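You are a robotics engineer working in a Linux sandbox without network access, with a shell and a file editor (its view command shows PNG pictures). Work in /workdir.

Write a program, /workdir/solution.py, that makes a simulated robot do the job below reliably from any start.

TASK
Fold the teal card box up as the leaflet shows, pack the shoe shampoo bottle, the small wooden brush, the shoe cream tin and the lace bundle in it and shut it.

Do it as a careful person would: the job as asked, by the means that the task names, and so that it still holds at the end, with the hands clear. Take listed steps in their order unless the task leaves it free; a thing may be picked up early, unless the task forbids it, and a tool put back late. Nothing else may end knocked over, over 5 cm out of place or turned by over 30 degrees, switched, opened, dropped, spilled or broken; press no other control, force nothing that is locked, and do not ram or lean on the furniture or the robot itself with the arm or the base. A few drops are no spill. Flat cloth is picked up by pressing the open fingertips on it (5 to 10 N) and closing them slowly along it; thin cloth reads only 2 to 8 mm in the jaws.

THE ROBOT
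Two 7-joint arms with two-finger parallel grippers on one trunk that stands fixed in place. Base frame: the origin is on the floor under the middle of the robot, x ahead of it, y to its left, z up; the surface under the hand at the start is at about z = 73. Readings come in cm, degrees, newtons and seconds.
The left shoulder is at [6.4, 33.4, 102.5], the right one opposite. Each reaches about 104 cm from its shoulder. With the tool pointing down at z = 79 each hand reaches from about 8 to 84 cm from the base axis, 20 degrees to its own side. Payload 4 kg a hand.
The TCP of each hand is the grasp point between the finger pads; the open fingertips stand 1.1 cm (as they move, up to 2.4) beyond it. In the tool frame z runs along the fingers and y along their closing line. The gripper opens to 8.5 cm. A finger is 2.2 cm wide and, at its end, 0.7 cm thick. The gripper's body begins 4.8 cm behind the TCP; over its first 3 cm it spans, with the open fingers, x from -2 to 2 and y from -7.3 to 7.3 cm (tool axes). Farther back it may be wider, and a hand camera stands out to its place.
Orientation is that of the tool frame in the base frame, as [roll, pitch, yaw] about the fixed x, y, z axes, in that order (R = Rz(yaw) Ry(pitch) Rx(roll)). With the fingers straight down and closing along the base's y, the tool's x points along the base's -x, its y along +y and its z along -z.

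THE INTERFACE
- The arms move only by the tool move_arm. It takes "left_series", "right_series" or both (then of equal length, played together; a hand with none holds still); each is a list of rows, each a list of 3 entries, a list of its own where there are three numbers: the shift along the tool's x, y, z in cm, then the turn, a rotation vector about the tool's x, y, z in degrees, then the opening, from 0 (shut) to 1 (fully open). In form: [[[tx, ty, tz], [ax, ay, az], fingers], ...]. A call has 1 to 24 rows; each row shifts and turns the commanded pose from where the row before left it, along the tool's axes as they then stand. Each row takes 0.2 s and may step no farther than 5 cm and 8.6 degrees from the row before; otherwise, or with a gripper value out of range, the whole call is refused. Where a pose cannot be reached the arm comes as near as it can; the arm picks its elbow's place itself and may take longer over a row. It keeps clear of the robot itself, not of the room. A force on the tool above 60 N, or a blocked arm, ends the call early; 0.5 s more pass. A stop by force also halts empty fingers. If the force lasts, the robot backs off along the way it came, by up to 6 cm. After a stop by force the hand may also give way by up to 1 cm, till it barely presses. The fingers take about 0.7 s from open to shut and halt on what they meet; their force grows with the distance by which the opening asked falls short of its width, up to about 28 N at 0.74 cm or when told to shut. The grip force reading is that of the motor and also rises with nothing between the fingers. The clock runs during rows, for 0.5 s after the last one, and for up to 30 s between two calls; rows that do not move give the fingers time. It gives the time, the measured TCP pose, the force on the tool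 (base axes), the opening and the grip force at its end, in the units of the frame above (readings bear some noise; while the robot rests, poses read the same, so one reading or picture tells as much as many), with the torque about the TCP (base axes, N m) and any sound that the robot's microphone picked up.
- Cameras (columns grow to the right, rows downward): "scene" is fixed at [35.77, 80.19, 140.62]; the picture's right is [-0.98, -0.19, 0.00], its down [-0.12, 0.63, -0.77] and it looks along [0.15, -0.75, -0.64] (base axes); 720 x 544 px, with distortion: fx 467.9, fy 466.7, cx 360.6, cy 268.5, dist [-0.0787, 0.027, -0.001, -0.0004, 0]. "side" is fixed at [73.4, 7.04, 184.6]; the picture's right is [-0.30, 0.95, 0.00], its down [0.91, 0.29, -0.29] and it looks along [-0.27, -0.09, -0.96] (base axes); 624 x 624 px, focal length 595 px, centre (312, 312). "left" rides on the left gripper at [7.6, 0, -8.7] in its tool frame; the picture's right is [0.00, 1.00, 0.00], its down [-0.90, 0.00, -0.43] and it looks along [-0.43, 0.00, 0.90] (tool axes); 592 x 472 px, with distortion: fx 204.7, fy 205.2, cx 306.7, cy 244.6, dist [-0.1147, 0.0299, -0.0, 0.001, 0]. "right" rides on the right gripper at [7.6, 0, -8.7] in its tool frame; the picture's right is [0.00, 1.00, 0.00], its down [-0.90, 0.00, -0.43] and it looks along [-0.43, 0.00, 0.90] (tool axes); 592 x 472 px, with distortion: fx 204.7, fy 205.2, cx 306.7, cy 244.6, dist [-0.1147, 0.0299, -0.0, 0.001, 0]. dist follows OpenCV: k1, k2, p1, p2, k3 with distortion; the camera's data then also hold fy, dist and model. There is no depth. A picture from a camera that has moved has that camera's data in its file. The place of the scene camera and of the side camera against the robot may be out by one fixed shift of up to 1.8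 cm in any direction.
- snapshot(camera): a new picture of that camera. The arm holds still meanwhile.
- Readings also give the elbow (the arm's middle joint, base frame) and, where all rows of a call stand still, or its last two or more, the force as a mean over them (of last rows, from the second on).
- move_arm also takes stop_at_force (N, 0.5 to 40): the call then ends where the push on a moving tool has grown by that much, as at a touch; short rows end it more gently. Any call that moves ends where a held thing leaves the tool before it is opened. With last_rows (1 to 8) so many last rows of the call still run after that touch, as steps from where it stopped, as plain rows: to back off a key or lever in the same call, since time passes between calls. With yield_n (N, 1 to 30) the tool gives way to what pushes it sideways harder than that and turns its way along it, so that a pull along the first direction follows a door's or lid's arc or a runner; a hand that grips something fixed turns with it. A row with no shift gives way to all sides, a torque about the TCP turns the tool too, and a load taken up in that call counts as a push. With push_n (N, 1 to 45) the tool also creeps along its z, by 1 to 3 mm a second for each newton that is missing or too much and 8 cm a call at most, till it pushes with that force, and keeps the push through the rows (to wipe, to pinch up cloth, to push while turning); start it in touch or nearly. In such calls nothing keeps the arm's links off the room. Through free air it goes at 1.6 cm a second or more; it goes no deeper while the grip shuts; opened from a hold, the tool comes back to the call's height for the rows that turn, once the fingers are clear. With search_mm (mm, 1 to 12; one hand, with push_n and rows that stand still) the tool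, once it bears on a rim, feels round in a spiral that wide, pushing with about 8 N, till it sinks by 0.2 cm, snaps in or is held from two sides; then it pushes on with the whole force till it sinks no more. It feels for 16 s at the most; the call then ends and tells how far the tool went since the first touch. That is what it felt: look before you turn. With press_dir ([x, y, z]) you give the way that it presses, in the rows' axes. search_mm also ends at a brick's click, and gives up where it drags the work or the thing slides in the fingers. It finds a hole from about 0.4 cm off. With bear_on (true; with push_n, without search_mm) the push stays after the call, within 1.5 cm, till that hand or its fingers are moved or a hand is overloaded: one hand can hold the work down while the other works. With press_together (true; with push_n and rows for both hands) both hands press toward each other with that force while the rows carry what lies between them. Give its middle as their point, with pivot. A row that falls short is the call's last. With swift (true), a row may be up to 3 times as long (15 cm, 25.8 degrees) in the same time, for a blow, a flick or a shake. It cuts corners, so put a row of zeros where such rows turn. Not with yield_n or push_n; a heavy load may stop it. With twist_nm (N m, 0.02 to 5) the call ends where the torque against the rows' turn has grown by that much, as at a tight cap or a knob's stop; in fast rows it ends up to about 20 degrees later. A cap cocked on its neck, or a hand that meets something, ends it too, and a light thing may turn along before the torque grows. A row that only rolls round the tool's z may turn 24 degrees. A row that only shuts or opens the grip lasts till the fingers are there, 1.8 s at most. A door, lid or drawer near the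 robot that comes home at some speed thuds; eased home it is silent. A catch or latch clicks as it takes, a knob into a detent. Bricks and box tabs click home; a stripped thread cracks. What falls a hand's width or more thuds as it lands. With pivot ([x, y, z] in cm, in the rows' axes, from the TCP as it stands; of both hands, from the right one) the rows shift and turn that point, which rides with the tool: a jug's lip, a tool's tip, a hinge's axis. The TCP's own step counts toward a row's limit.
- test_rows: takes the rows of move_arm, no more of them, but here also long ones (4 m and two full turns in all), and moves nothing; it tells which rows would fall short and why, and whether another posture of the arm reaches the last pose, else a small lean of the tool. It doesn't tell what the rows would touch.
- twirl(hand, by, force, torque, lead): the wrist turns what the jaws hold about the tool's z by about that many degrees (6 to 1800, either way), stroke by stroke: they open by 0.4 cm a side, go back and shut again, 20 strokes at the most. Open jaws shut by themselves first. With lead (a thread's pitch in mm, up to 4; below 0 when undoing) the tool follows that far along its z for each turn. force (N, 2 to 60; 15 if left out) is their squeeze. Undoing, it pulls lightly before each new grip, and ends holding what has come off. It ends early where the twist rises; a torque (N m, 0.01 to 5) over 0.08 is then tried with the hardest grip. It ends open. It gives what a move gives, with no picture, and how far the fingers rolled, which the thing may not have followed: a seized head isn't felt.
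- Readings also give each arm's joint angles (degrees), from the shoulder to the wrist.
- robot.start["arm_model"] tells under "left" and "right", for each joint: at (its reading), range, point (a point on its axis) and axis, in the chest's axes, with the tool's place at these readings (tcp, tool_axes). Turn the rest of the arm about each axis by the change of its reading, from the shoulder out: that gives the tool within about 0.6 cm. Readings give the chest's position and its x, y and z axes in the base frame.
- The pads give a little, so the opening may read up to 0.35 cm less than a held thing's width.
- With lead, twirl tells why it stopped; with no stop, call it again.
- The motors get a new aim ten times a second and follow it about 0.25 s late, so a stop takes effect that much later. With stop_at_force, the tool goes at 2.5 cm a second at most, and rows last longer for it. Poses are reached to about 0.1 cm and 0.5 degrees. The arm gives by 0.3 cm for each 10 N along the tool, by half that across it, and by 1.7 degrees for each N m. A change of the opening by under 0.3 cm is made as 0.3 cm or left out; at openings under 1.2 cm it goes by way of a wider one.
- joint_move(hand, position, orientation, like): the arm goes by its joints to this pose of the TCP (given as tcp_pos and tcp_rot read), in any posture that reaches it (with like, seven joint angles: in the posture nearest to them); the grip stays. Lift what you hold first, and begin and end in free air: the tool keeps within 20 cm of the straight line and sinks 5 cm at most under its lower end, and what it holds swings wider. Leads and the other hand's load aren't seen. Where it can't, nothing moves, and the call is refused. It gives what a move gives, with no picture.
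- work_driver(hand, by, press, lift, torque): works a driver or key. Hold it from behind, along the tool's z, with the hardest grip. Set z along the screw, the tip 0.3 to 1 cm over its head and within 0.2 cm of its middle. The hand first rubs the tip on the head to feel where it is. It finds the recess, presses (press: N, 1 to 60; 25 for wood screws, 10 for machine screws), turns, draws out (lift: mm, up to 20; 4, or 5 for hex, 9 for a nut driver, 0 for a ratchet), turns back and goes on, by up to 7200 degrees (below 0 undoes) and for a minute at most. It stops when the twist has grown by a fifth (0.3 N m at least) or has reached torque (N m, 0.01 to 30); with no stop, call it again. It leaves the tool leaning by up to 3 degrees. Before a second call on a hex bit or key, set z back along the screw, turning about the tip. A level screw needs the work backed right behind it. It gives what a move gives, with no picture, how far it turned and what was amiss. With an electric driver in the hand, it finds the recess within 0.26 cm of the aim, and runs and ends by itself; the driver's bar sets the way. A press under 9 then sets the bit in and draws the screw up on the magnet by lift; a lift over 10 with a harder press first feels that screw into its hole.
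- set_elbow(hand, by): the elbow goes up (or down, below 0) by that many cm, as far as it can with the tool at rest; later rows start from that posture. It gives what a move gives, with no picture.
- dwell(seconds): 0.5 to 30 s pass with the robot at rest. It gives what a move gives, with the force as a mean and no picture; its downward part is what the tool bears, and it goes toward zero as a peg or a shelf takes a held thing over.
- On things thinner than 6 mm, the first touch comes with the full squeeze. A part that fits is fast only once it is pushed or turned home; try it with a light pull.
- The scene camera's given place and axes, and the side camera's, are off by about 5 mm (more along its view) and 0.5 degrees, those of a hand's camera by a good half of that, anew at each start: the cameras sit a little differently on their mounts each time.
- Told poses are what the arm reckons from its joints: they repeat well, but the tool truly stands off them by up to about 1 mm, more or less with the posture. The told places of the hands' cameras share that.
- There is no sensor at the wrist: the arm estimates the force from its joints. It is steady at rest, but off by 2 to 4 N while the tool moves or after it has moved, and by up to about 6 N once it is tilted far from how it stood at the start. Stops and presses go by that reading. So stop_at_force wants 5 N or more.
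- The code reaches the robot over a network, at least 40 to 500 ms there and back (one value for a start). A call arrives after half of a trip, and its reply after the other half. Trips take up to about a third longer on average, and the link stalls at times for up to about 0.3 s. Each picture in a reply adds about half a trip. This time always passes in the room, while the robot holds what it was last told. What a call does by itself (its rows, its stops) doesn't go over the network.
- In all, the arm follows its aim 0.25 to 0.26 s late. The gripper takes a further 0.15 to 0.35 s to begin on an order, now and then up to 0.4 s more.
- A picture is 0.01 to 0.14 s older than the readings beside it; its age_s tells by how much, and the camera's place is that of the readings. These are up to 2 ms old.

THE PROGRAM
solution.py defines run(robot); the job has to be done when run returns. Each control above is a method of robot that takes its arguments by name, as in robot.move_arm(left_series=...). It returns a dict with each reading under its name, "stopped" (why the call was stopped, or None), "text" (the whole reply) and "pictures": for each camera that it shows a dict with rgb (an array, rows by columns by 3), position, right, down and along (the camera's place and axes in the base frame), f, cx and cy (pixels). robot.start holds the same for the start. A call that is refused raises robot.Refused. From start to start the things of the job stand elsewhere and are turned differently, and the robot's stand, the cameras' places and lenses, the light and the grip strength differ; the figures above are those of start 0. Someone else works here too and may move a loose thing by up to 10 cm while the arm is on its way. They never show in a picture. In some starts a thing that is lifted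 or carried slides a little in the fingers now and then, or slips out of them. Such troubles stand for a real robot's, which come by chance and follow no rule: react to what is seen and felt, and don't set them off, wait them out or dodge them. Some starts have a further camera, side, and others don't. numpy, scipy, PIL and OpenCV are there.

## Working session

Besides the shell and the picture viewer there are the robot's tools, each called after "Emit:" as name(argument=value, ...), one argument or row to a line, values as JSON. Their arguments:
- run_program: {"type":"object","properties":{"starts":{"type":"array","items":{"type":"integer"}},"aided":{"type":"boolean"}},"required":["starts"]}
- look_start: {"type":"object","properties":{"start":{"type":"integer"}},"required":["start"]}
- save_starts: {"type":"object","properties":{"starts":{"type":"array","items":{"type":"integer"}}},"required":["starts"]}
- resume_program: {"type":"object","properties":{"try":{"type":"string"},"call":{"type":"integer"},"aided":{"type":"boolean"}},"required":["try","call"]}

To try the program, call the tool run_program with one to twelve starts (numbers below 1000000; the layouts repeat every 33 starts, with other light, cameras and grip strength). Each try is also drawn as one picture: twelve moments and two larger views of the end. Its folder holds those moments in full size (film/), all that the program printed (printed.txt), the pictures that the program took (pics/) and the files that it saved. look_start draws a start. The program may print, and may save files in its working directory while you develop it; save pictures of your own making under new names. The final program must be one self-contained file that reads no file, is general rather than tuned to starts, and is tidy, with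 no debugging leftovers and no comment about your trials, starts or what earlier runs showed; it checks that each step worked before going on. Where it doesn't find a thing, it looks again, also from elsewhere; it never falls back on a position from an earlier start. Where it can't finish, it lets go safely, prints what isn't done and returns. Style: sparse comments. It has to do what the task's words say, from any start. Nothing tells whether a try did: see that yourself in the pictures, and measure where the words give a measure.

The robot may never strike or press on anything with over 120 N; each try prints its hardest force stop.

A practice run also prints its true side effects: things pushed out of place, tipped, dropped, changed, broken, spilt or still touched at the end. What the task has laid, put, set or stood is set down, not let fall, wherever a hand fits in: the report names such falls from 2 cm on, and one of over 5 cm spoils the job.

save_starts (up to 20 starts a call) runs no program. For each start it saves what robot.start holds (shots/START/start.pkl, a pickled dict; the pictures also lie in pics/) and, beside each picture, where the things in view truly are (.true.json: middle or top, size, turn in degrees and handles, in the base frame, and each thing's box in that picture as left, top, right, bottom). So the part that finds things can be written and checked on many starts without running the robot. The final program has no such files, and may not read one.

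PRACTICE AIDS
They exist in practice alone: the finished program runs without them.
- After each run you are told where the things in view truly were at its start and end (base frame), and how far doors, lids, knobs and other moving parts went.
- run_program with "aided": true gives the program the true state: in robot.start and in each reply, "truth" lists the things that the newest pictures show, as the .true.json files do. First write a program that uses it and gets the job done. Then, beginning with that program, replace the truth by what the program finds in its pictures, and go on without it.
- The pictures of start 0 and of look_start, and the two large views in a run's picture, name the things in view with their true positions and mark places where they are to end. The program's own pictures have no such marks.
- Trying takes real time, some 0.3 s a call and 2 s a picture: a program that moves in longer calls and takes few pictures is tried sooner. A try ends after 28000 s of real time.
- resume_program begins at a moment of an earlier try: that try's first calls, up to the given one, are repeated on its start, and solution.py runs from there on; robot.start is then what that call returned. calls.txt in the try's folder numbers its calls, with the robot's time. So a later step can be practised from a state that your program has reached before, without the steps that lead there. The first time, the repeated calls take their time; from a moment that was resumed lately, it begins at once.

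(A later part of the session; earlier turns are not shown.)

View /workdir/view/a.png

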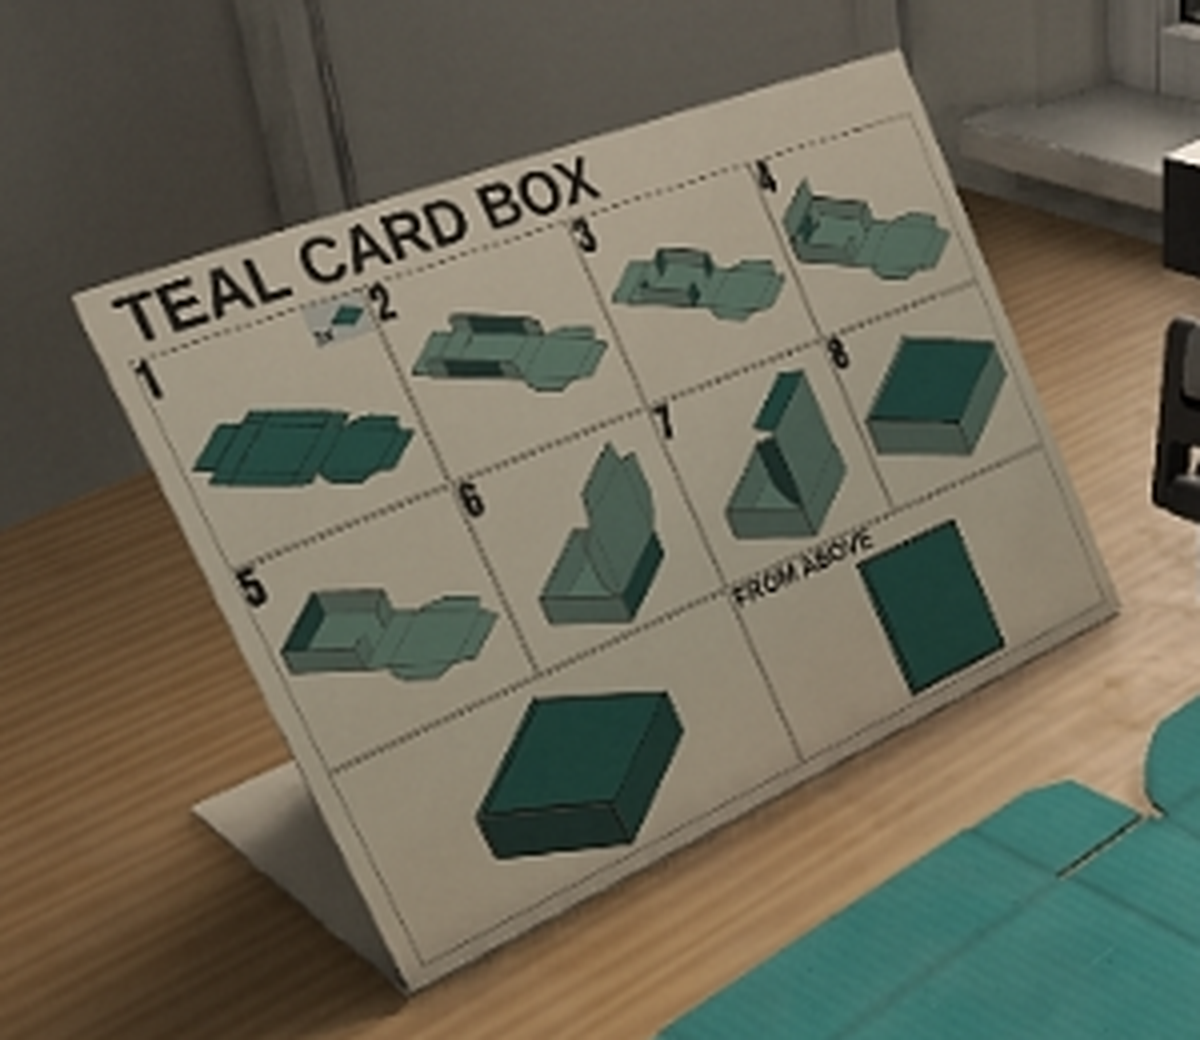

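View /workdir/view/sc1.png

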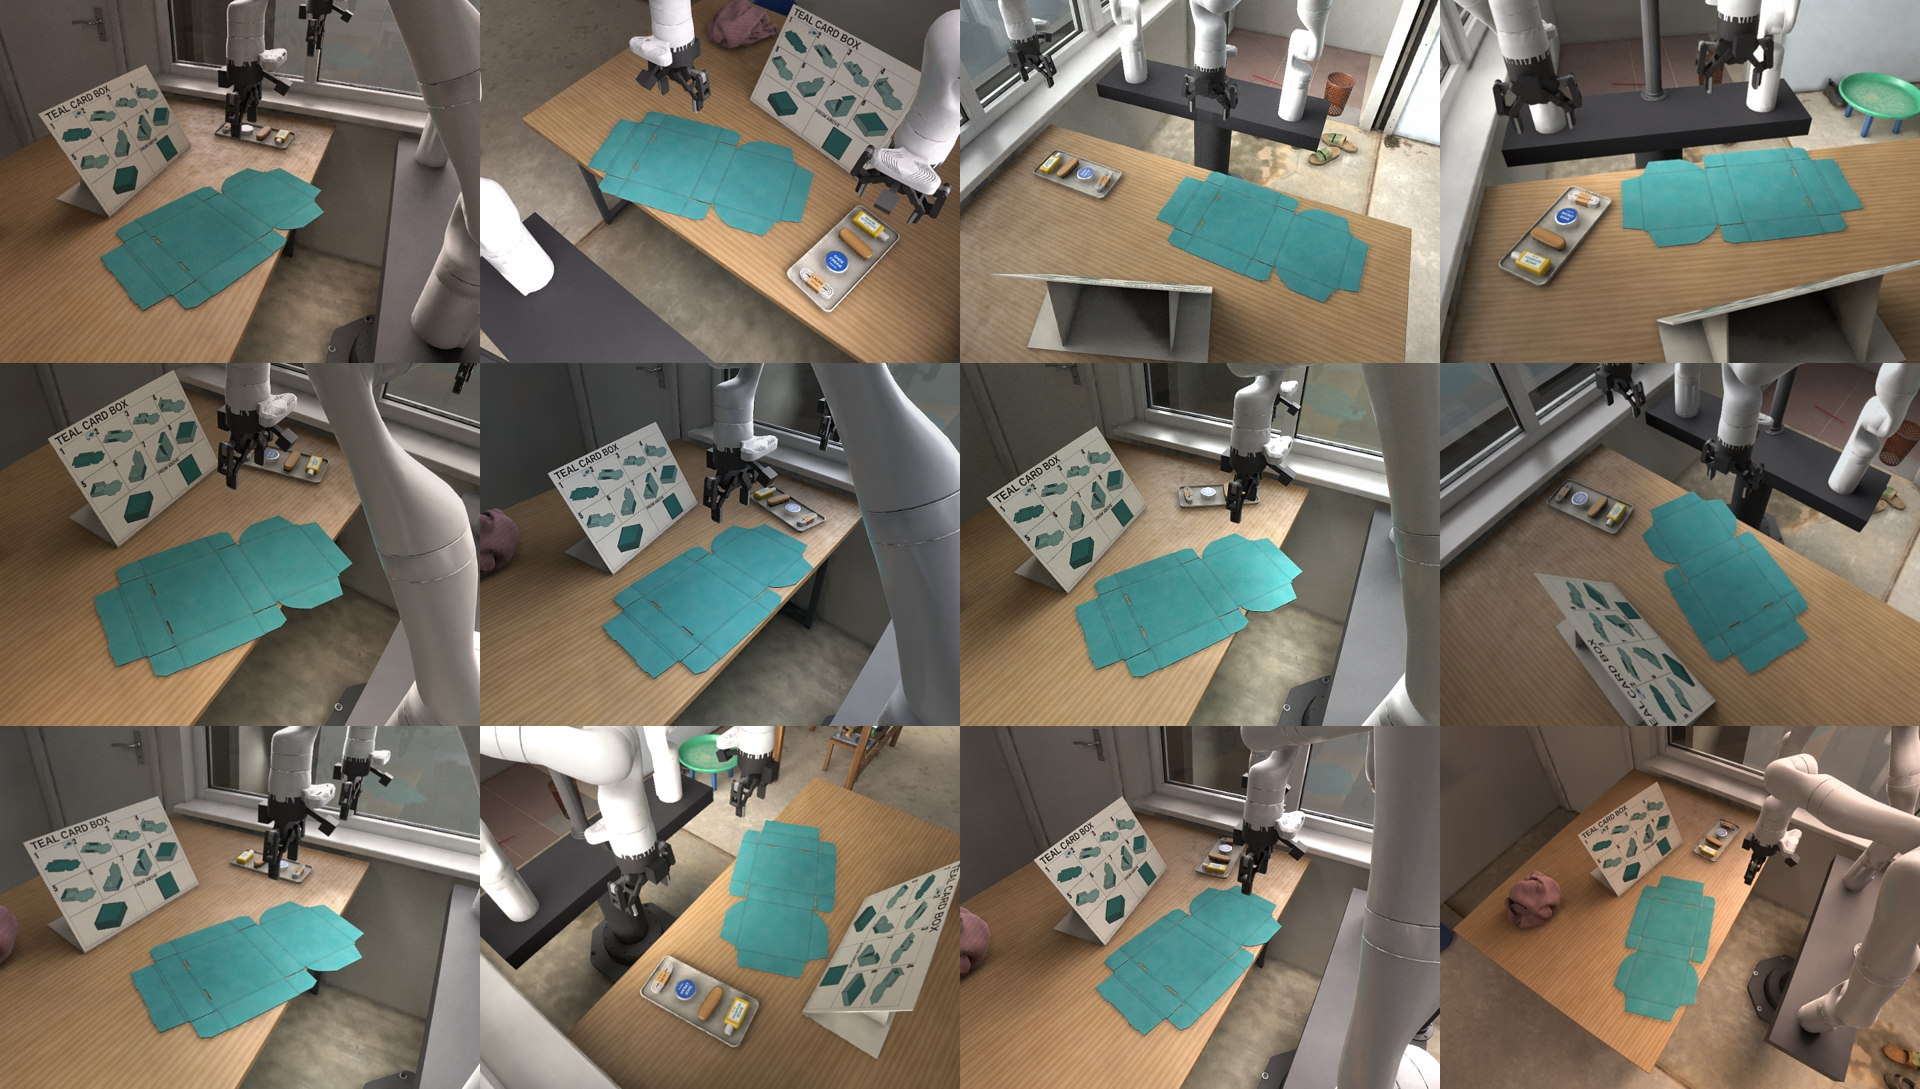

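```bash
cd /workdir; mkdir -p dev; cat > dev/base.py <<'E'
import math
import numpy as np
import cv2
from scipy.spatial.transform import Rotation as Rot

def unit(v):
    v = np.asarray(v, float)
    return v / np.linalg.norm(v)

def frame(z, y):
    z = unit(z); y = np.asarray(y, float); y = unit(y - z * (y @ z))
    return np.column_stack([np.cross(y, z), y, z])

def rot(axis, deg):
    return Rot.from_rotvec(unit(axis) * math.radians(deg)).as_matrix()

def rvec(R):
    return np.degrees(Rot.from_matrix(R).as_rotvec())

class Bot:
    def __init__(s, robot):
        s.r = robot
        s.last = robot.start
        s.cmd = {}
        s.open = {}
        for h in ('left', 'right'):
            s.cmd[h] = s.meas(h)
            s.open[h] = min(1.0, s.last[h + '_width'] / 8.5)
    def meas(s, h):
        return (np.array(s.last[h + '_tcp_pos'], float),
                Rot.from_euler('xyz', s.last[h + '_tcp_rot'], degrees=True).as_matrix())
    def rows(s, h, pts, v=4.5, w=8.0):
        p, R = s.cmd[h]; out = []
        for q, Q, g in pts:
            q = np.asarray(q, float)
            rv = rvec(R.T @ Q)
            n = max(1, math.ceil(np.linalg.norm(q - p) / v), math.ceil(np.linalg.norm(rv) / w))
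            p0, R0 = p, R
            for i in range(1, n + 1):
                p1 = p0 + (q - p0) * i / n
                R1 = R0 @ Rot.from_rotvec(np.radians(rv) * i / n).as_matrix()
                out.append([list(map(float, R.T @ (p1 - p))), list(map(float, rvec(R.T @ R1))), float(g)])
                p, R = p1, R1
        return out, (p, R)
    def go(s, h, p, R=None, g=None, v=4.5, w=8.0, hold=0, **kw):
        R = s.cmd[h][1] if R is None else R
        g = s.open[h] if g is None else g
        return s.path(h, [(p, R, g)] * (1 + hold), v, w, **kw)
    def path(s, h, pts, v=4.5, w=8.0, **kw):
        rows, end = s.rows(h, pts, v, w)
        s.open[h] = pts[-1][2]
        for i in range(0, len(rows), 24):
            s.last = s.r.move_arm(**{h + '_series': rows[i:i + 24]}, **kw)
            if s.last['stopped']:
                print('STOP', h, s.last['stopped'])
                s.cmd[h] = s.meas(h)
                return s.last
        s.cmd[h] = end
        return s.last
E
cat > dev/e1.py <<'E'
def run(robot):
    b = Bot(robot)
    D = frame([0,0,-1],[0,1,0])
    r = b.go('left',[50,11,88],D)
    print(r['text']); print(list(r), list(r['pictures']))
    robot.snapshot(camera='left')
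    R = rot([0,1,0],25.5)@D
    for p in ([50,11,92],[50,11,82],[44,-2,80],[36,3,80],[58,-3,80],[42,26,80],[56,36,82],[50,40,80]):
        cam=np.array(p,float)+[0,0,10]
        r = b.go('left',cam-R@np.array([7.6,0,-8.7]),R)
        print(r['left_tcp_pos'],b.cmd['left'][0])
        robot.snapshot(camera='left')
    b.go('left',[50,11,100],D)
    R = rot([0,1,0],-30)@D
    for p in ([68,6,88],[72,4,86]):
        b.go('left',p,R)
        robot.snapshot(camera='left')
    robot.snapshot(camera='scene')
E
cat dev/base.py dev/e1.py > solution.py
python3 - <<'E'
import pickle,numpy as np
d=pickle.load(open('/workdir/shots/0/start.pkl','rb'))
c=d['pictures']['side']
for u,v,z in ((197,435,73),(405,541,73)):
    r=c['along']+c['right']*(u-c['cx'])/c['f']+c['down']*(v-c['cy'])/c['f']
    print(c['position']+r*(z-c['position'][2])/r[2])
E
```

```text
[ 70.63070869 -16.09145742  73.        ]
[76.7341081  25.23266668 73.        ]
```

```bash
cd /workdir; sed -i 's/for p in (\[68,6,88\],\[72,4,86\])/for p in ([62,6,90],[67,6,88])/' dev/e1.py; cat dev/base.py dev/e1.py > solution.py
```

```text
(no output)
```

Emit:
run_program(
  starts=[0],
  aided=true,
)

```text
start 0: the program ran to its end; ended at 26 s after 24 calls; force stops 0; side effects: none; picture: runs/003_start0/film.png
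truly, at the start (base frame, cm): teal card box middle [47.5, 11.0, 73.1], turned -22.0 degrees; shoe shampoo bottle middle [39.4, -45.2, 74.4], turned 124.0 degrees; teal card box inside top [47.6, 11.2, 73.3], turned -22.0 degrees; small wooden brush middle [44.9, -41.6, 74.5], turned 119.0 degrees; shoe cream tin middle [50.8, -37.8, 74.4], turned 122.0 degrees; lace bundle middle [56.6, -34.1, 74.3], turned 126.0 degrees; teal card box front wall middle [43.0, -0.2, 73.1], turned to -0.0 degrees (shut 90.0, open 0.0); teal card box wall top middle [41.8, -3.2, 73.1], turned to -0.0 degrees (shut 90.0, open 0.0); teal card box left front ear middle [31.0, 5.1, 73.1], turned to -0.0 degrees (shut 90.0, open 0.0); teal card box inner wall middle [40.6, -6.1, 73.1], turned to 0.0 degrees (shut 90.0, open 0.0); cream goods tray middle [47.8, -39.8, 73.6], turned 122.0 degrees; teal card box left side middle [35.5, 16.0, 73.1], turned to 0.0 degrees (shut 90.0, open 0.0); teal card box right front ear middle [55.2, -4.8, 73.1], turned to -0.0 degrees (shut 90.0, open 0.0); teal card box right side middle [59.6, 6.1, 73.1], turned to 0.0 degrees (shut 90.0, open 0.0); teal card box back wall middle [52.1, 22.2, 73.1], turned to -0.0 degrees (shut 90.0, open 0.0); teal card box left back ear middle [39.9, 26.8, 73.1], turned to 0.0 degrees (shut 90.0, open 0.0)
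truly, at the end (base frame, cm): teal card box middle [47.5, 11.0, 73.1], turned -22.0 degrees; shoe shampoo bottle middle [39.4, -45.2, 74.4], turned 124.0 degrees; teal card box inside top [47.6, 11.2, 73.3], turned -22.0 degrees; small wooden brush middle [44.9, -41.6, 74.5], turned 119.0 degrees; shoe cream tin middle [50.8, -37.8, 74.4], turned 122.0 degrees; lace bundle middle [56.6, -34.1, 74.3], turned 126.0 degrees; teal card box right side middle [59.6, 6.1, 73.1], turned to 0.0 degrees (shut 90.0, open 0.0); teal card box right back ear middle [64.1, 17.0, 73.1], turned to 0.0 degrees (shut 90.0, open 0.0); teal card box right front ear middle [55.2, -4.8, 73.1], turned to -0.0 degrees (shut 90.0, open 0.0); box folding leaflet middle [83.8, 4.1, 86.3], turned -99.0 degrees; teal card box back wall middle [52.1, 22.2, 73.1], turned to -0.0 degrees (shut 90.0, open 0.0); teal card box front wall middle [43.0, -0.2, 73.1], turned to -0.0 degrees (shut 90.0, open 0.0); teal card box right lid wing middle [67.7, 28.7, 73.1], turned to 0.0 degrees (shut 90.0, open 0.0); teal card box wall top middle [41.8, -3.2, 73.1], turned to -0.0 degrees (shut 90.0, open 0.0); teal card box inner wall middle [40.6, -6.1, 73.1], turned to 0.0 degrees (shut 90.0, open 0.0); cream goods tray middle [47.8, -39.8, 73.6], turned 122.0 degrees
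truly, parts that move: teal card box front wall turns from 90 (shut) to 0 (open) degrees: -0 at the start, -0 to -0 on the way, -0 at the end; teal card box wall top turns from 90 (shut) to 0 (open) degrees: -0 at the start, -0 to -0 on the way, -0 at the end; teal card box left front ear turns from 90 (shut) to 0 (open) degrees: -0 at the start, -0 to -0 on the way, -0 at the end; teal card box inner wall turns from 90 (shut) to 0 (open) degrees: 0 at the start, 0 to 0 on the way, 0 at the end; teal card box left side turns from 90 (shut) to 0 (open) degrees: 0 at the start, 0 to 0 on the way, 0 at the end; teal card box right front ear turns from 90 (shut) to 0 (open) degrees: -0 at the start, -0 to -0 on the way, -0 at the end; teal card box right side turns from 90 (shut) to 0 (open) degrees: 0 at the start, 0 to 0 on the way, 0 at the end; teal card box back wall turns from 90 (shut) to 0 (open) degrees: -0 at the start, -0 to -0 on the way, -0 at the end
t: 1.6
left_tcp_pos: [49.96, 11.0, 87.94]
left_tcp_rot: [-179.9, -0.2, 179.9]
left_wrist_force: [0.7, -1.1, 0.3]
left_torque: [0.22, 0.26, -0.07]
left_width: 8.52
left_finger_force: 0.1
left_joint angles: [26.9, 34.3, 1.0, 91.5, -0.9, 54.4, 154.6]
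left_elbow: [27.4, 22.72, 137.19]
right_tcp_pos: [51.49, -54.78, 99.37]
right_tcp_rot: [179.9, 0.0, -179.9]
right_wrist_force: [0.2, 0.0, 0.2]
right_torque: [-0.04, 0.1, 0.06]
right_width: 8.52
right_finger_force: 0.0
right_joint angles: [0.8, 33.4, 45.9, 78.9, -23.9, 77.6, -134.5]
right_elbow: [29.61, -33.41, 137.32]
left joints allow a turn about the tool's z of: [70.0, -360.0]
chest position: [-0.01, 0.02, 102.5]
chest axes: [[1.0, 0.0, 0.0], [0.0, 1.0, 0.0], [0.0, 0.0, 1.0]]
['stopped', 'text', 't', 'left_tcp_pos', 'left_tcp_rot', 'left_wrist_force', 'left_torque', 'left_width', 'left_finger_force', 'left_joint angles', 'left_elbow', 'right_tcp_pos', 'right_tcp_rot', 'right_wrist_force', 'right_torque', 'right_width', 'right_finger_force', 'right_joint angles', 'right_elbow', "left joints allow a turn about the tool's z of", 'chest position', 'chest axes', 'truth', 'pictures'] []
[53.03, 11.0, 90.92] [53.11420162 11.         90.87562369]
[53.1, 10.98, 80.86] [53.11420162 11.         80.87562369]
[47.12, -1.92, 78.88] [47.11420162 -2.         78.87562369]
[39.12, 2.95, 78.8] [39.11420162  3.         78.87562369]
[57.26, -2.0, 78.82] [61.11420162 -3.         78.87562369]
[41.2, 27.04, 78.87] [45.11420162 26.         78.87562369]
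[55.22, 37.09, 80.78] [59.11420162 36.         80.87562369]
[49.19, 40.97, 78.89] [53.11420162 40.         78.87562369]
```

```bash
cd /workdir; ls runs/003_start0 runs/003_start0/*/ | head -80; cat runs/003_start0/calls.txt | cut -c1-200 | head -30; python3 - <<'E'
from PIL import Image
import glob
fs=sorted(glob.glob('runs/003_start0/pics/*left.png'))
print(fs)
E
```

```text
runs/003_start0:
calls.txt
film
film.png
pics
printed.txt
solution.py

runs/003_start0/film/:
00_0s.png
01_7s.png
02_7s.png
03_12s.png
04_12s.png
05_18s.png
06_18s.png
07_23s.png
08_23s.png
09_26s.png
10_26s.png
11_26s.png

runs/003_start0/pics/:
000_left.json
000_left.png
000_right.json
000_right.png
000_scene.json
000_scene.png
000_side.json
000_side.png
002_left.json
002_left.png
004_left.json
004_left.png
006_left.json
006_left.png
009_left.json
009_left.png
011_left.json
011_left.png
014_left.json
014_left.png
016_left.json
016_left.png
018_left.json
018_left.png
021_left.json
021_left.png
025_left.json
025_left.png
027_left.json
027_left.png
028_scene.json
028_scene.png
1 1.6 s move_arm
2 1.8 s snapshot
3 3.3 s move_arm
4 3.5 s snapshot
5 4.8 s move_arm
6 5.0 s snapshot
7 7.3 s move_arm
8 7.4 s snapshot
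9 9.5 s move_arm
10 9.6 s snapshot
11 12.4 s move_arm
12 12.6 s snapshot
13 15.8 s move_arm
14 15.9 s snapshot
15 17.4 s move_arm
16 17.6 s snapshot
17 19.0 s move_arm
18 19.2 s snapshot
19 21.8 s move_arm
20 23.4 s move_arm
21 23.5 s snapshot
22 25.4 s move_arm
23 25.5 s snapshot
24 25.8 s snapshot
['runs/003_start0/pics/000_left.png', 'runs/003_start0/pics/002_left.png', 'runs/003_start0/pics/004_left.png', 'runs/003_start0/pics/006_left.png', 'runs/003_start0/pics/009_left.png', 'runs/003_start0/pics/011_left.png', 'runs/003_start0/pics/014_left.png', 'runs/003_start0/pics/016_left.png', 'runs/003_start0/pics/018_left.png', 'runs/003_start0/pics/021_left.png', 'runs/003_start0/pics/025_left.png', 'runs/003_start0/pics/027_left.png']
```

```bash
cd /workdir; cat > tools/tile.py <<'E'
import sys
from PIL import Image, ImageDraw
# usage: tile.py out cols scale files...
out,cols,sc=sys.argv[1],int(sys.argv[2]),float(sys.argv[3])
fs=sys.argv[4:]
ims=[Image.open(f).convert('RGB') for f in fs]
ims=[i.resize((int(i.width*sc),int(i.height*sc)),Image.LANCZOS) for i in ims]
w=max(i.width for i in ims);h=max(i.height for i in ims)
rows=(len(ims)+cols-1)//cols
W=Image.new('RGB',(w*cols,h*rows))
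for k,(i,f) in enumerate(zip(ims,fs)):
    W.paste(i,(w*(k%cols),h*(k//cols))); ImageDraw.Draw(W).text((w*(k%cols)+3,h*(k//cols)+3),f.split('/')[-1],fill=(255,255,0))
W.save(out)
E
P=runs/003_start0/pics; python3 tools/tile.py view/a.png 3 1 $P/004_left.png $P/009_left.png $P/011_left.png $P/014_left.png $P/016_left.png $P/021_left.png;  python3 - <<'E'
from PIL import Image
Image.open('/workdir/runs/003_start0/pics/027_left.png').rotate(180).crop((60,60,540,440)).resize((1440,1140),Image.LANCZOS).save('/workdir/view/b.png')
E
```

```text
(no output)
```

View /workdir/view/a.png

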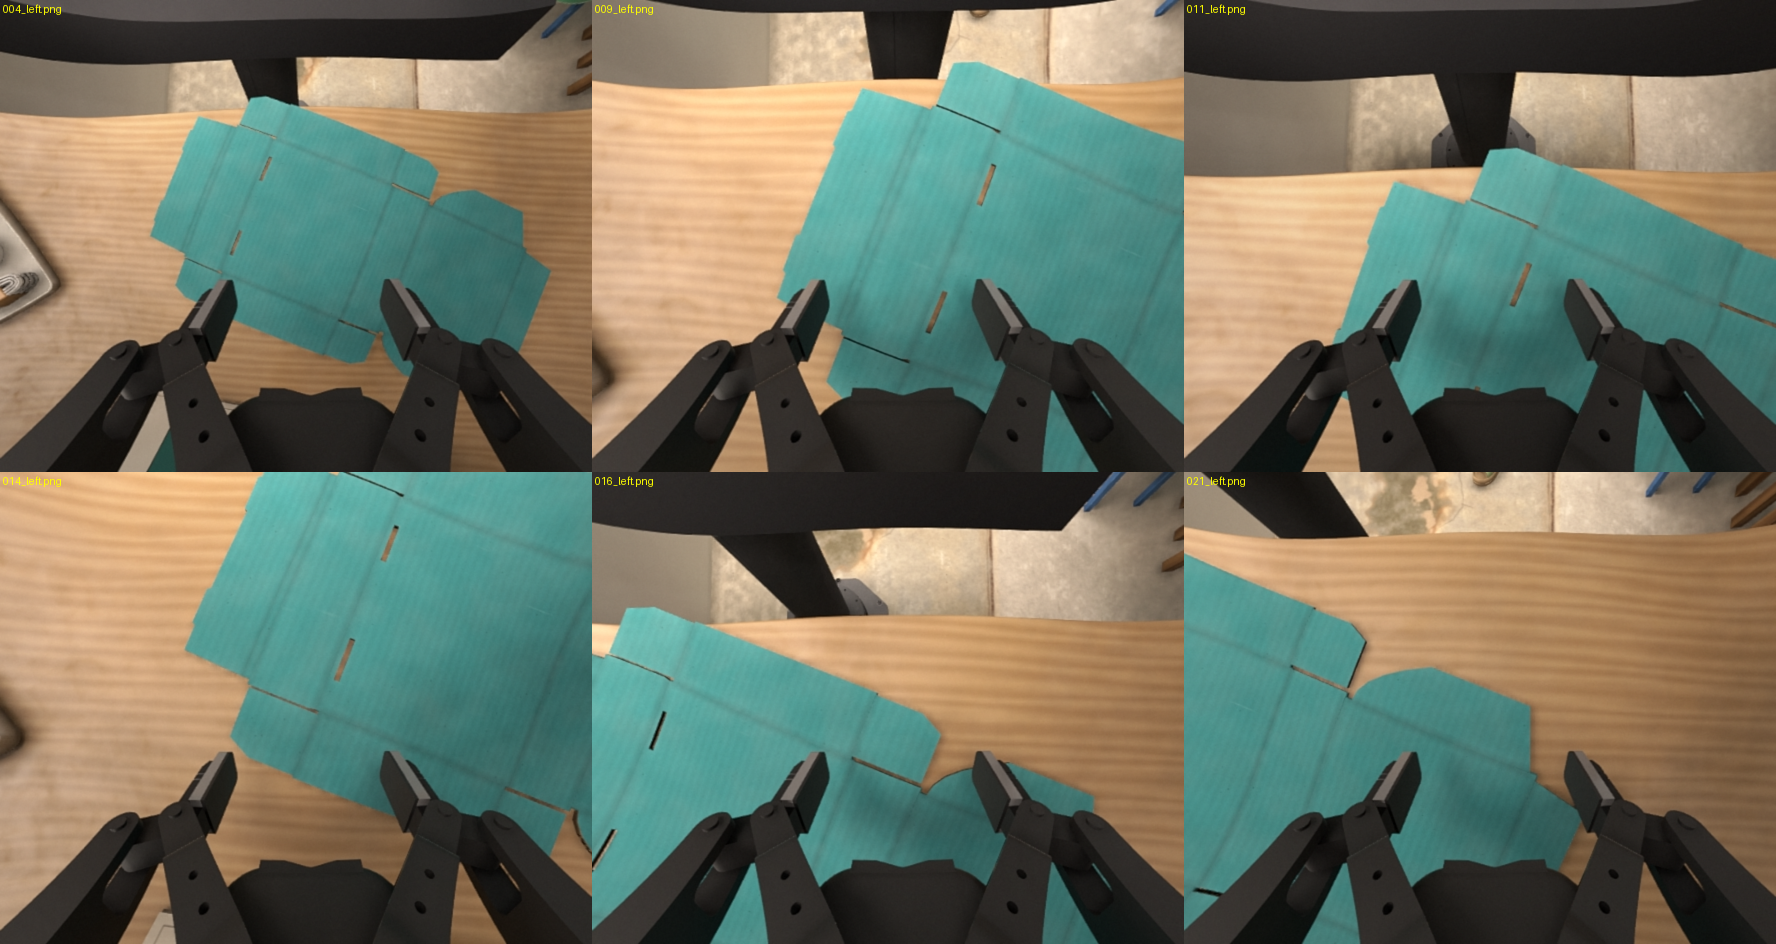

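View /workdir/view/b.png

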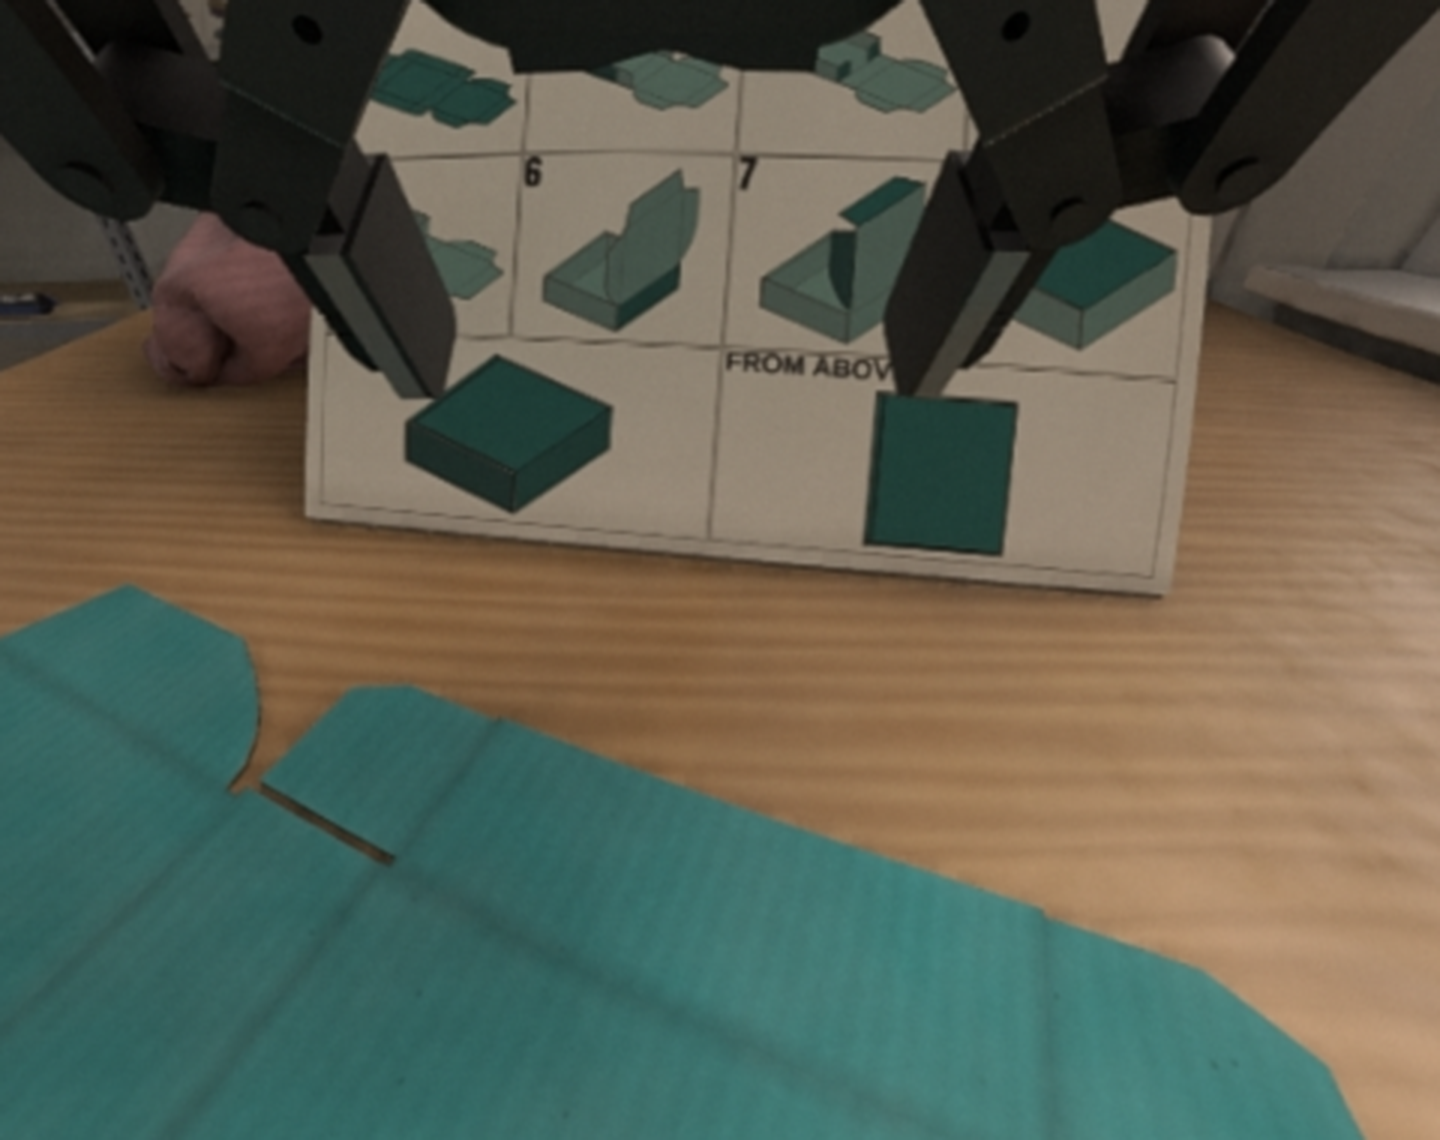

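```bash
cd /workdir; cat > tools/cam.py <<'E'
import json,numpy as np,cv2
from PIL import Image
def load(f):
    c=json.load(open(f.replace('.png','.json')))
    for k in ('position','right','down','along'): c[k]=np.array(c[k],float)
    c['rgb']=np.array(Image.open(f).convert('RGB'))
    return c
def project(c,P):
    d=np.asarray(P,float)-c['position']
    z=d@c['along']; x=d@c['right']/z; y=d@c['down']/z
    k=c.get('dist')
    r2=x*x+y*y
    if k is not None:
        k1,k2,p1,p2,k3=k
        s=1+k1*r2+k2*r2*r2+k3*r2**3
        x,y=x*s+2*p1*x*y+p2*(r2+2*x*x),y*s+p1*(r2+2*y*y)+2*p2*x*y
    u=c['cx']+c['f']*x; v=c['cy']+c.get('fy',c['f'])*y
    bad=(z<=0.1)|(r2>6)
    return np.where(bad,-1e4,u),np.where(bad,-1e4,v)
def rectify(c,o,ex,ey,xr,yr,s):
    X,Y=np.meshgrid(np.arange(xr[0],xr[1],1/s),np.arange(yr[1],yr[0],-1/s))
    P=np.asarray(o)+X[...,None]*np.asarray(ex)+Y[...,None]*np.asarray(ey)
    u,v=project(c,P)
    return cv2.remap(c['rgb'],u.astype(np.float32),v.astype(np.float32),cv2.INTER_CUBIC)
E
python3 - <<'E'
import sys; sys.path.insert(0,'tools')
from cam import *
a=np.radians(-22.2); ex=np.array([np.cos(a),np.sin(a),0]); ey=np.array([-ex[1],ex[0],0])
o=np.array([47.55,11.0,73.2])
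P='runs/003_start0/pics/'
def mk(f,xr,yr,s):
    im=rectify(load(P+f+'_left.png'),o,ex,ey,xr,yr,s)
    for x in range(int(xr[0]),int(xr[1])+1):
        for y in range(int(yr[0]),int(yr[1])+1):
            p=(int((x-xr[0])*s),int((yr[1]-y)*s))
            cv2.circle(im,p,2 if (x%5==0 and y%5==0) else 0,(255,0,0),-1)
            if x%5==0 and y%5==0: cv2.putText(im,f'{x},{y}',(p[0]+3,p[1]-3),0,0.35,(255,255,0))
    return im
A=mk('009',(-18,4),(-24,-2),36); B=mk('021',(-18,4),(10,39),36)
W=np.zeros((B.shape[0],A.shape[1]+B.shape[1],3),np.uint8); W[:A.shape[0],:A.shape[1]]=A; W[:,A.shape[1]:]=B
Image.fromarray(W).save('view/a.png')
E
```

```text
(no output)
```

View /workdir/view/a.png

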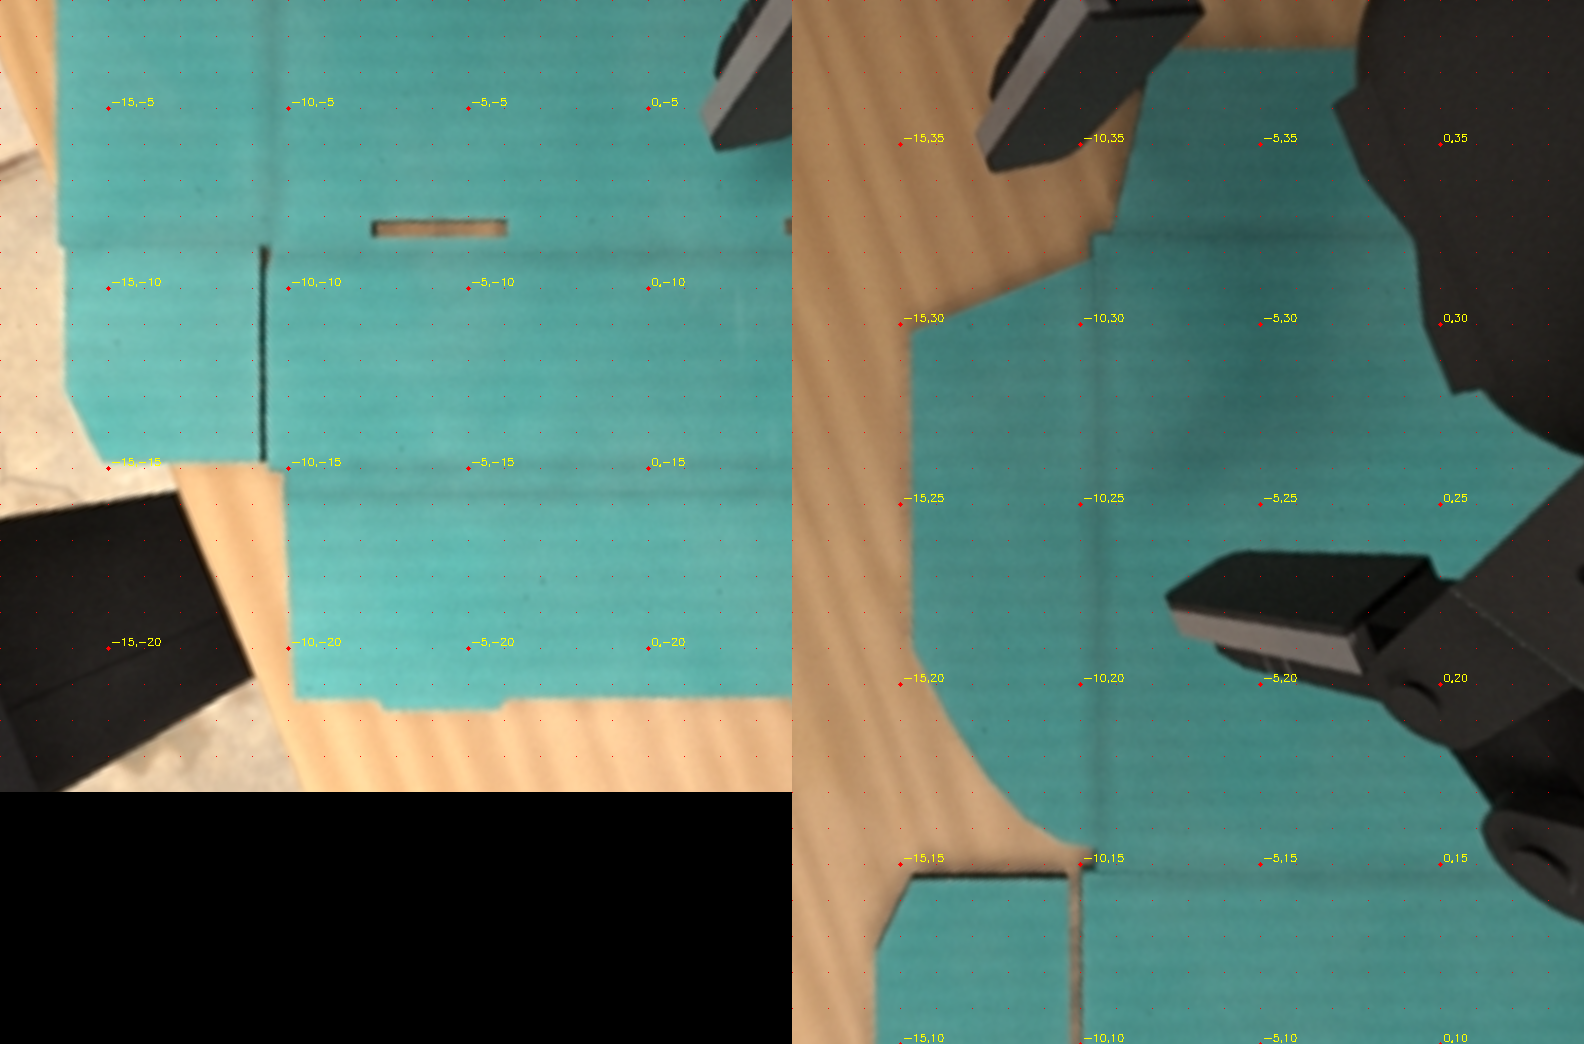

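```bash
cd /workdir; pip list 2>/dev/null | head -40; cat >> dev/base.py <<'E'

def truth(b, show=True, tag=''):
    T = b.last.get('truth') or []
    if isinstance(T, dict): T = T.get('things', [])
    d = {t['name'].replace('teal card box ', ''): t for t in T}
    if show:
        s = ' '.join('%s=%.0f' % (''.join(w[0] for w in n.split()), t['now']) for n, t in d.items() if 'now' in t)
        bx = d.get('teal card box')
        print(tag, 't=%.1f' % b.last['t'], s, bx and (bx['centre'], bx['yaw'], bx['tilt']))
    return d

def rd(b, h):
    l = b.last
    return '%s p%s F%s w%.2f' % (h[0], l[h + '_tcp_pos'], l[h + '_wrist_force'], l[h + '_width'])
E
cat > dev/e2.py <<'E'
def run(robot):
    b = Bot(robot)
    Z = np.array([0,0,1.])
    a=np.radians(-22.2); ex=np.array([np.cos(a),np.sin(a),0]); ey=np.array([-ex[1],ex[0],0])
    o=np.array([47.55,11.0,73.0])
    W=lambda x,y,z: o+ex*x+ey*y+Z*z
    D = frame([0,0,-1],[0,1,0])
    b.go('left',W(-2,5,10),frame(-Z+0.3*ex-0.3*ey,ey),0)
    b.go('left',W(-2,5,3.5))
    r=b.go('left',W(-2,5,1.5),v=0.2,stop_at_force=6); print(rd(b,'left'))
    r=b.last=robot.move_arm(left_series=[[[0,0,0],[0,0,0],0]]*4,push_n=20,bear_on=True); print(r['text'][-300:]);print(rd(b,'left'))
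    R=frame(-Z,-ex)
    b.go('right',W(18,-3,15),R,0)
    b.go('right',W(18,-3,3.2)); print(rd(b,'right'))
    r=b.go('right',W(18,-3,2),v=0.1,stop_at_force=5); print(rd(b,'right'))
    b.last=robot.dwell(seconds=0.5);print(rd(b,'right'))
    z0=b.last['right_tcp_pos'][2]-73
    b.go('right',W(18,-3,z0+0.5)); print(rd(b,'right'))
    b.last=robot.snapshot(camera='side'); truth(b)
    b.go('right',W(13,-3,z0+0.5)); print(rd(b,'right'))
    r=b.go('right',W(13,-3,2),v=0.1,stop_at_force=5); print(rd(b,'right'))
    b.last=robot.dwell(seconds=0.5);print(rd(b,'right'))
    b.go('right',W(13,-3,z0+0.5)); 
    b.go('right',W(17.2,-3,z0+0.5)); 
    b.go('right',W(17.2,-3,z0+0.03),hold=2); print(rd(b,'right'))
    for x in (16.9,16.7,16.6,16.5,16.4):
        b.go('right',W(x,-3,z0+0.03),hold=2); print(x,rd(b,'right')); truth(b)
    for th in (3,6,10,15,20,30,45,60):
        t=np.radians(th)
        b.go('right',W(10.15+0.7+5.55*np.cos(t),-3,z0+0.03+5.55*np.sin(t)),hold=1,v=0.5); print(th,rd(b,'right')); truth(b)
    b.last=robot.snapshot(camera='right'); b.last=robot.snapshot(camera='left'); b.last=robot.snapshot(camera='scene');truth(b)
E
cat dev/base.py dev/e2.py > solution.py
```

```text
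(no output)
```

Emit:
run_program(
  starts=[0],
  aided=true,
)

```text
start 0: the program crashed; ended at 18 s after 10 calls; force stops 0; side effects: care box is still touched; picture: runs/004_start0/film.png
truly, at the start (base frame, cm): teal card box middle [47.5, 11.0, 73.1], turned -22.0 degrees; shoe shampoo bottle middle [39.4, -45.2, 74.4], turned 124.0 degrees; teal card box inside top [47.6, 11.2, 73.3], turned -22.0 degrees; small wooden brush middle [44.9, -41.6, 74.5], turned 119.0 degrees; shoe cream tin middle [50.8, -37.8, 74.4], turned 122.0 degrees; lace bundle middle [56.6, -34.1, 74.3], turned 126.0 degrees; teal card box front wall middle [43.0, -0.2, 73.1], turned to -0.0 degrees (shut 90.0, open 0.0); teal card box wall top middle [41.8, -3.2, 73.1], turned to -0.0 degrees (shut 90.0, open 0.0); teal card box left front ear middle [31.0, 5.1, 73.1], turned to -0.0 degrees (shut 90.0, open 0.0); teal card box inner wall middle [40.6, -6.1, 73.1], turned to 0.0 degrees (shut 90.0, open 0.0); cream goods tray middle [47.8, -39.8, 73.6], turned 122.0 degrees; teal card box left side middle [35.5, 16.0, 73.1], turned to 0.0 degrees (shut 90.0, open 0.0); teal card box right front ear middle [55.2, -4.8, 73.1], turned to -0.0 degrees (shut 90.0, open 0.0); teal card box right side middle [59.6, 6.1, 73.1], turned to 0.0 degrees (shut 90.0, open 0.0); teal card box back wall middle [52.1, 22.2, 73.1], turned to -0.0 degrees (shut 90.0, open 0.0); teal card box left back ear middle [39.9, 26.8, 73.1], turned to 0.0 degrees (shut 90.0, open 0.0)
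truly, at the end (base frame, cm): teal card box middle [47.7, 10.8, 73.1], turned -22.0 degrees; shoe shampoo bottle middle [39.4, -45.2, 74.4], turned 124.0 degrees; teal card box inside top [47.8, 11.0, 73.3], turned -22.0 degrees; small wooden brush middle [44.9, -41.6, 74.5], turned 119.0 degrees; shoe cream tin middle [50.8, -37.8, 74.4], turned 122.0 degrees; lace bundle middle [56.6, -34.1, 74.3], turned 126.0 degrees; teal card box right side middle [59.8, 5.9, 73.2], turned to 0.0 degrees (shut 90.0, open 0.0); teal card box back wall middle [52.3, 22.0, 73.1], turned to 0.0 degrees (shut 90.0, open 0.0); teal card box right front ear middle [55.3, -5.0, 73.2], turned to 0.0 degrees (shut 90.0, open 0.0); teal card box left side middle [35.6, 15.8, 73.2], turned to 0.0 degrees (shut 90.0, open 0.0); teal card box left back ear middle [40.1, 26.7, 73.2], turned to 0.0 degrees (shut 90.0, open 0.0); teal card box right back ear middle [64.2, 16.8, 73.2], turned to 0.0 degrees (shut 90.0, open 0.0); teal card box front wall middle [43.1, -0.4, 73.2], turned to -0.0 degrees (shut 90.0, open 0.0); teal card box lid middle [56.6, 32.7, 73.2], turned to -0.0 degrees (shut 90.0, open 0.0); teal card box left front ear middle [31.2, 4.9, 73.2], turned to 0.0 degrees (shut 90.0, open 0.0); teal card box wall top middle [41.9, -3.4, 73.2], turned to 0.0 degrees (shut 90.0, open 0.0)
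truly, parts that move: teal card box front wall turns from 90 (shut) to 0 (open) degrees: -0 at the start, -0 to -0 on the way, -0 at the end; teal card box wall top turns from 90 (shut) to 0 (open) degrees: -0 at the start, -0 to -0 on the way, 0 at the end; teal card box left front ear turns from 90 (shut) to 0 (open) degrees: -0 at the start, -0 to -0 on the way, 0 at the end; teal card box inner wall turns from 90 (shut) to 0 (open) degrees: 0 at the start, 0 to 0 on the way, 0 at the end; teal card box left side turns from 90 (shut) to 0 (open) degrees: 0 at the start, 0 to 0 on the way, 0 at the end; teal card box right front ear turns from 90 (shut) to 0 (open) degrees: -0 at the start, -0 to -0 on the way, 0 at the end; teal card box right side turns from 90 (shut) to 0 (open) degrees: 0 at the start, 0 to 0 on the way, 0 at the end; teal card box back wall turns from 90 (shut) to 0 (open) degrees: -0 at the start, -0 to -0 on the way, 0 at the end
STOP left stopped in row 6 (left hand): the force on the tool changed by as much as was asked; the commanded pose now lies on the row's line, as far along as the tool got
l p[47.61, 16.39, 75.91] F[0.9, 0.0, 1.9] w0.00
.52
right_finger_force: 0.1
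right_joint angles: [0.8, 33.5, 45.9, 78.9, -23.9, 77.6, -134.5]
right_elbow: [29.61, -33.41, 137.32]
left joints allow a turn about the tool's z of: [50.0, -360.0]
chest position: [-0.05, 0.02, 102.5]
chest axes: [[1.0, 0.0, 0.0004], [0.0, 1.0, 0.0], [-0.0004, 0.0, 1.0]]
l p[47.7, 16.27, 75.82] F[-4.5, 6.4, 19.1] w0.00
r p[63.23, 1.31, 76.26] F[-1.6, 0.9, 0.0] w0.00
STOP right stopped in row 12 (right hand): the force on the tool changed by as much as was asked; the commanded pose now lies on the row's line, as far along as the tool got
r p[63.14, 1.38, 75.32] F[0.0, -0.3, -0.7] w0.00
r p[63.16, 1.39, 75.35] F[0.0, -0.3, -0.7] w0.00
r p[63.07, 1.51, 75.67] F[-0.1, 0.3, 0.0] w0.00
Traceback (most recent call last):
  File "solution.py", line 92, in run
    b.last=robot.snapshot(camera='side'); truth(b)
                                          ~~~~~^^^
  File "solution.py", line 68, in truth
    print(tag, 't=%.1f' % b.last['t'], s, bx and (bx['centre'], bx['yaw'], bx['tilt']))
                          ~~~~~~^^^^^
KeyError: 't'
```

```bash
cd /workdir; cat >> dev/base.py <<'E'

def snap(b, *cams):
    for c in cams:
        r = b.r.snapshot(camera=c)
        b.last = {**b.last, **{k: v for k, v in r.items() if k != 'text'}}
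    return b.last
E
sed -i "s/b.last=robot.snapshot(camera=\('[a-z]*'\))/snap(b,\1)/g" dev/e2.py
python3 - <<'E'
s=open('/workdir/dev/e2.py').read()
s=s.replace("b.go('right',W(17.2,-3,z0+0.5)); ","b.go('right',W(17.2,-3,z0+0.5),hold=2); b.cmd['right']=b.meas('right'); ")
s=s.replace("o=np.array([47.55,11.0,73.0])","o=np.array([47.55,11.0,73.0])")
s=s.replace("    R=frame(-Z,-ex)","    o+=[0.2,-0.2,0]\n    R=frame(-Z,-ex)")
open('/workdir/dev/e2.py','w').write(s)
E
cat dev/base.py dev/e2.py > solution.py
```

```text
(no output)
```

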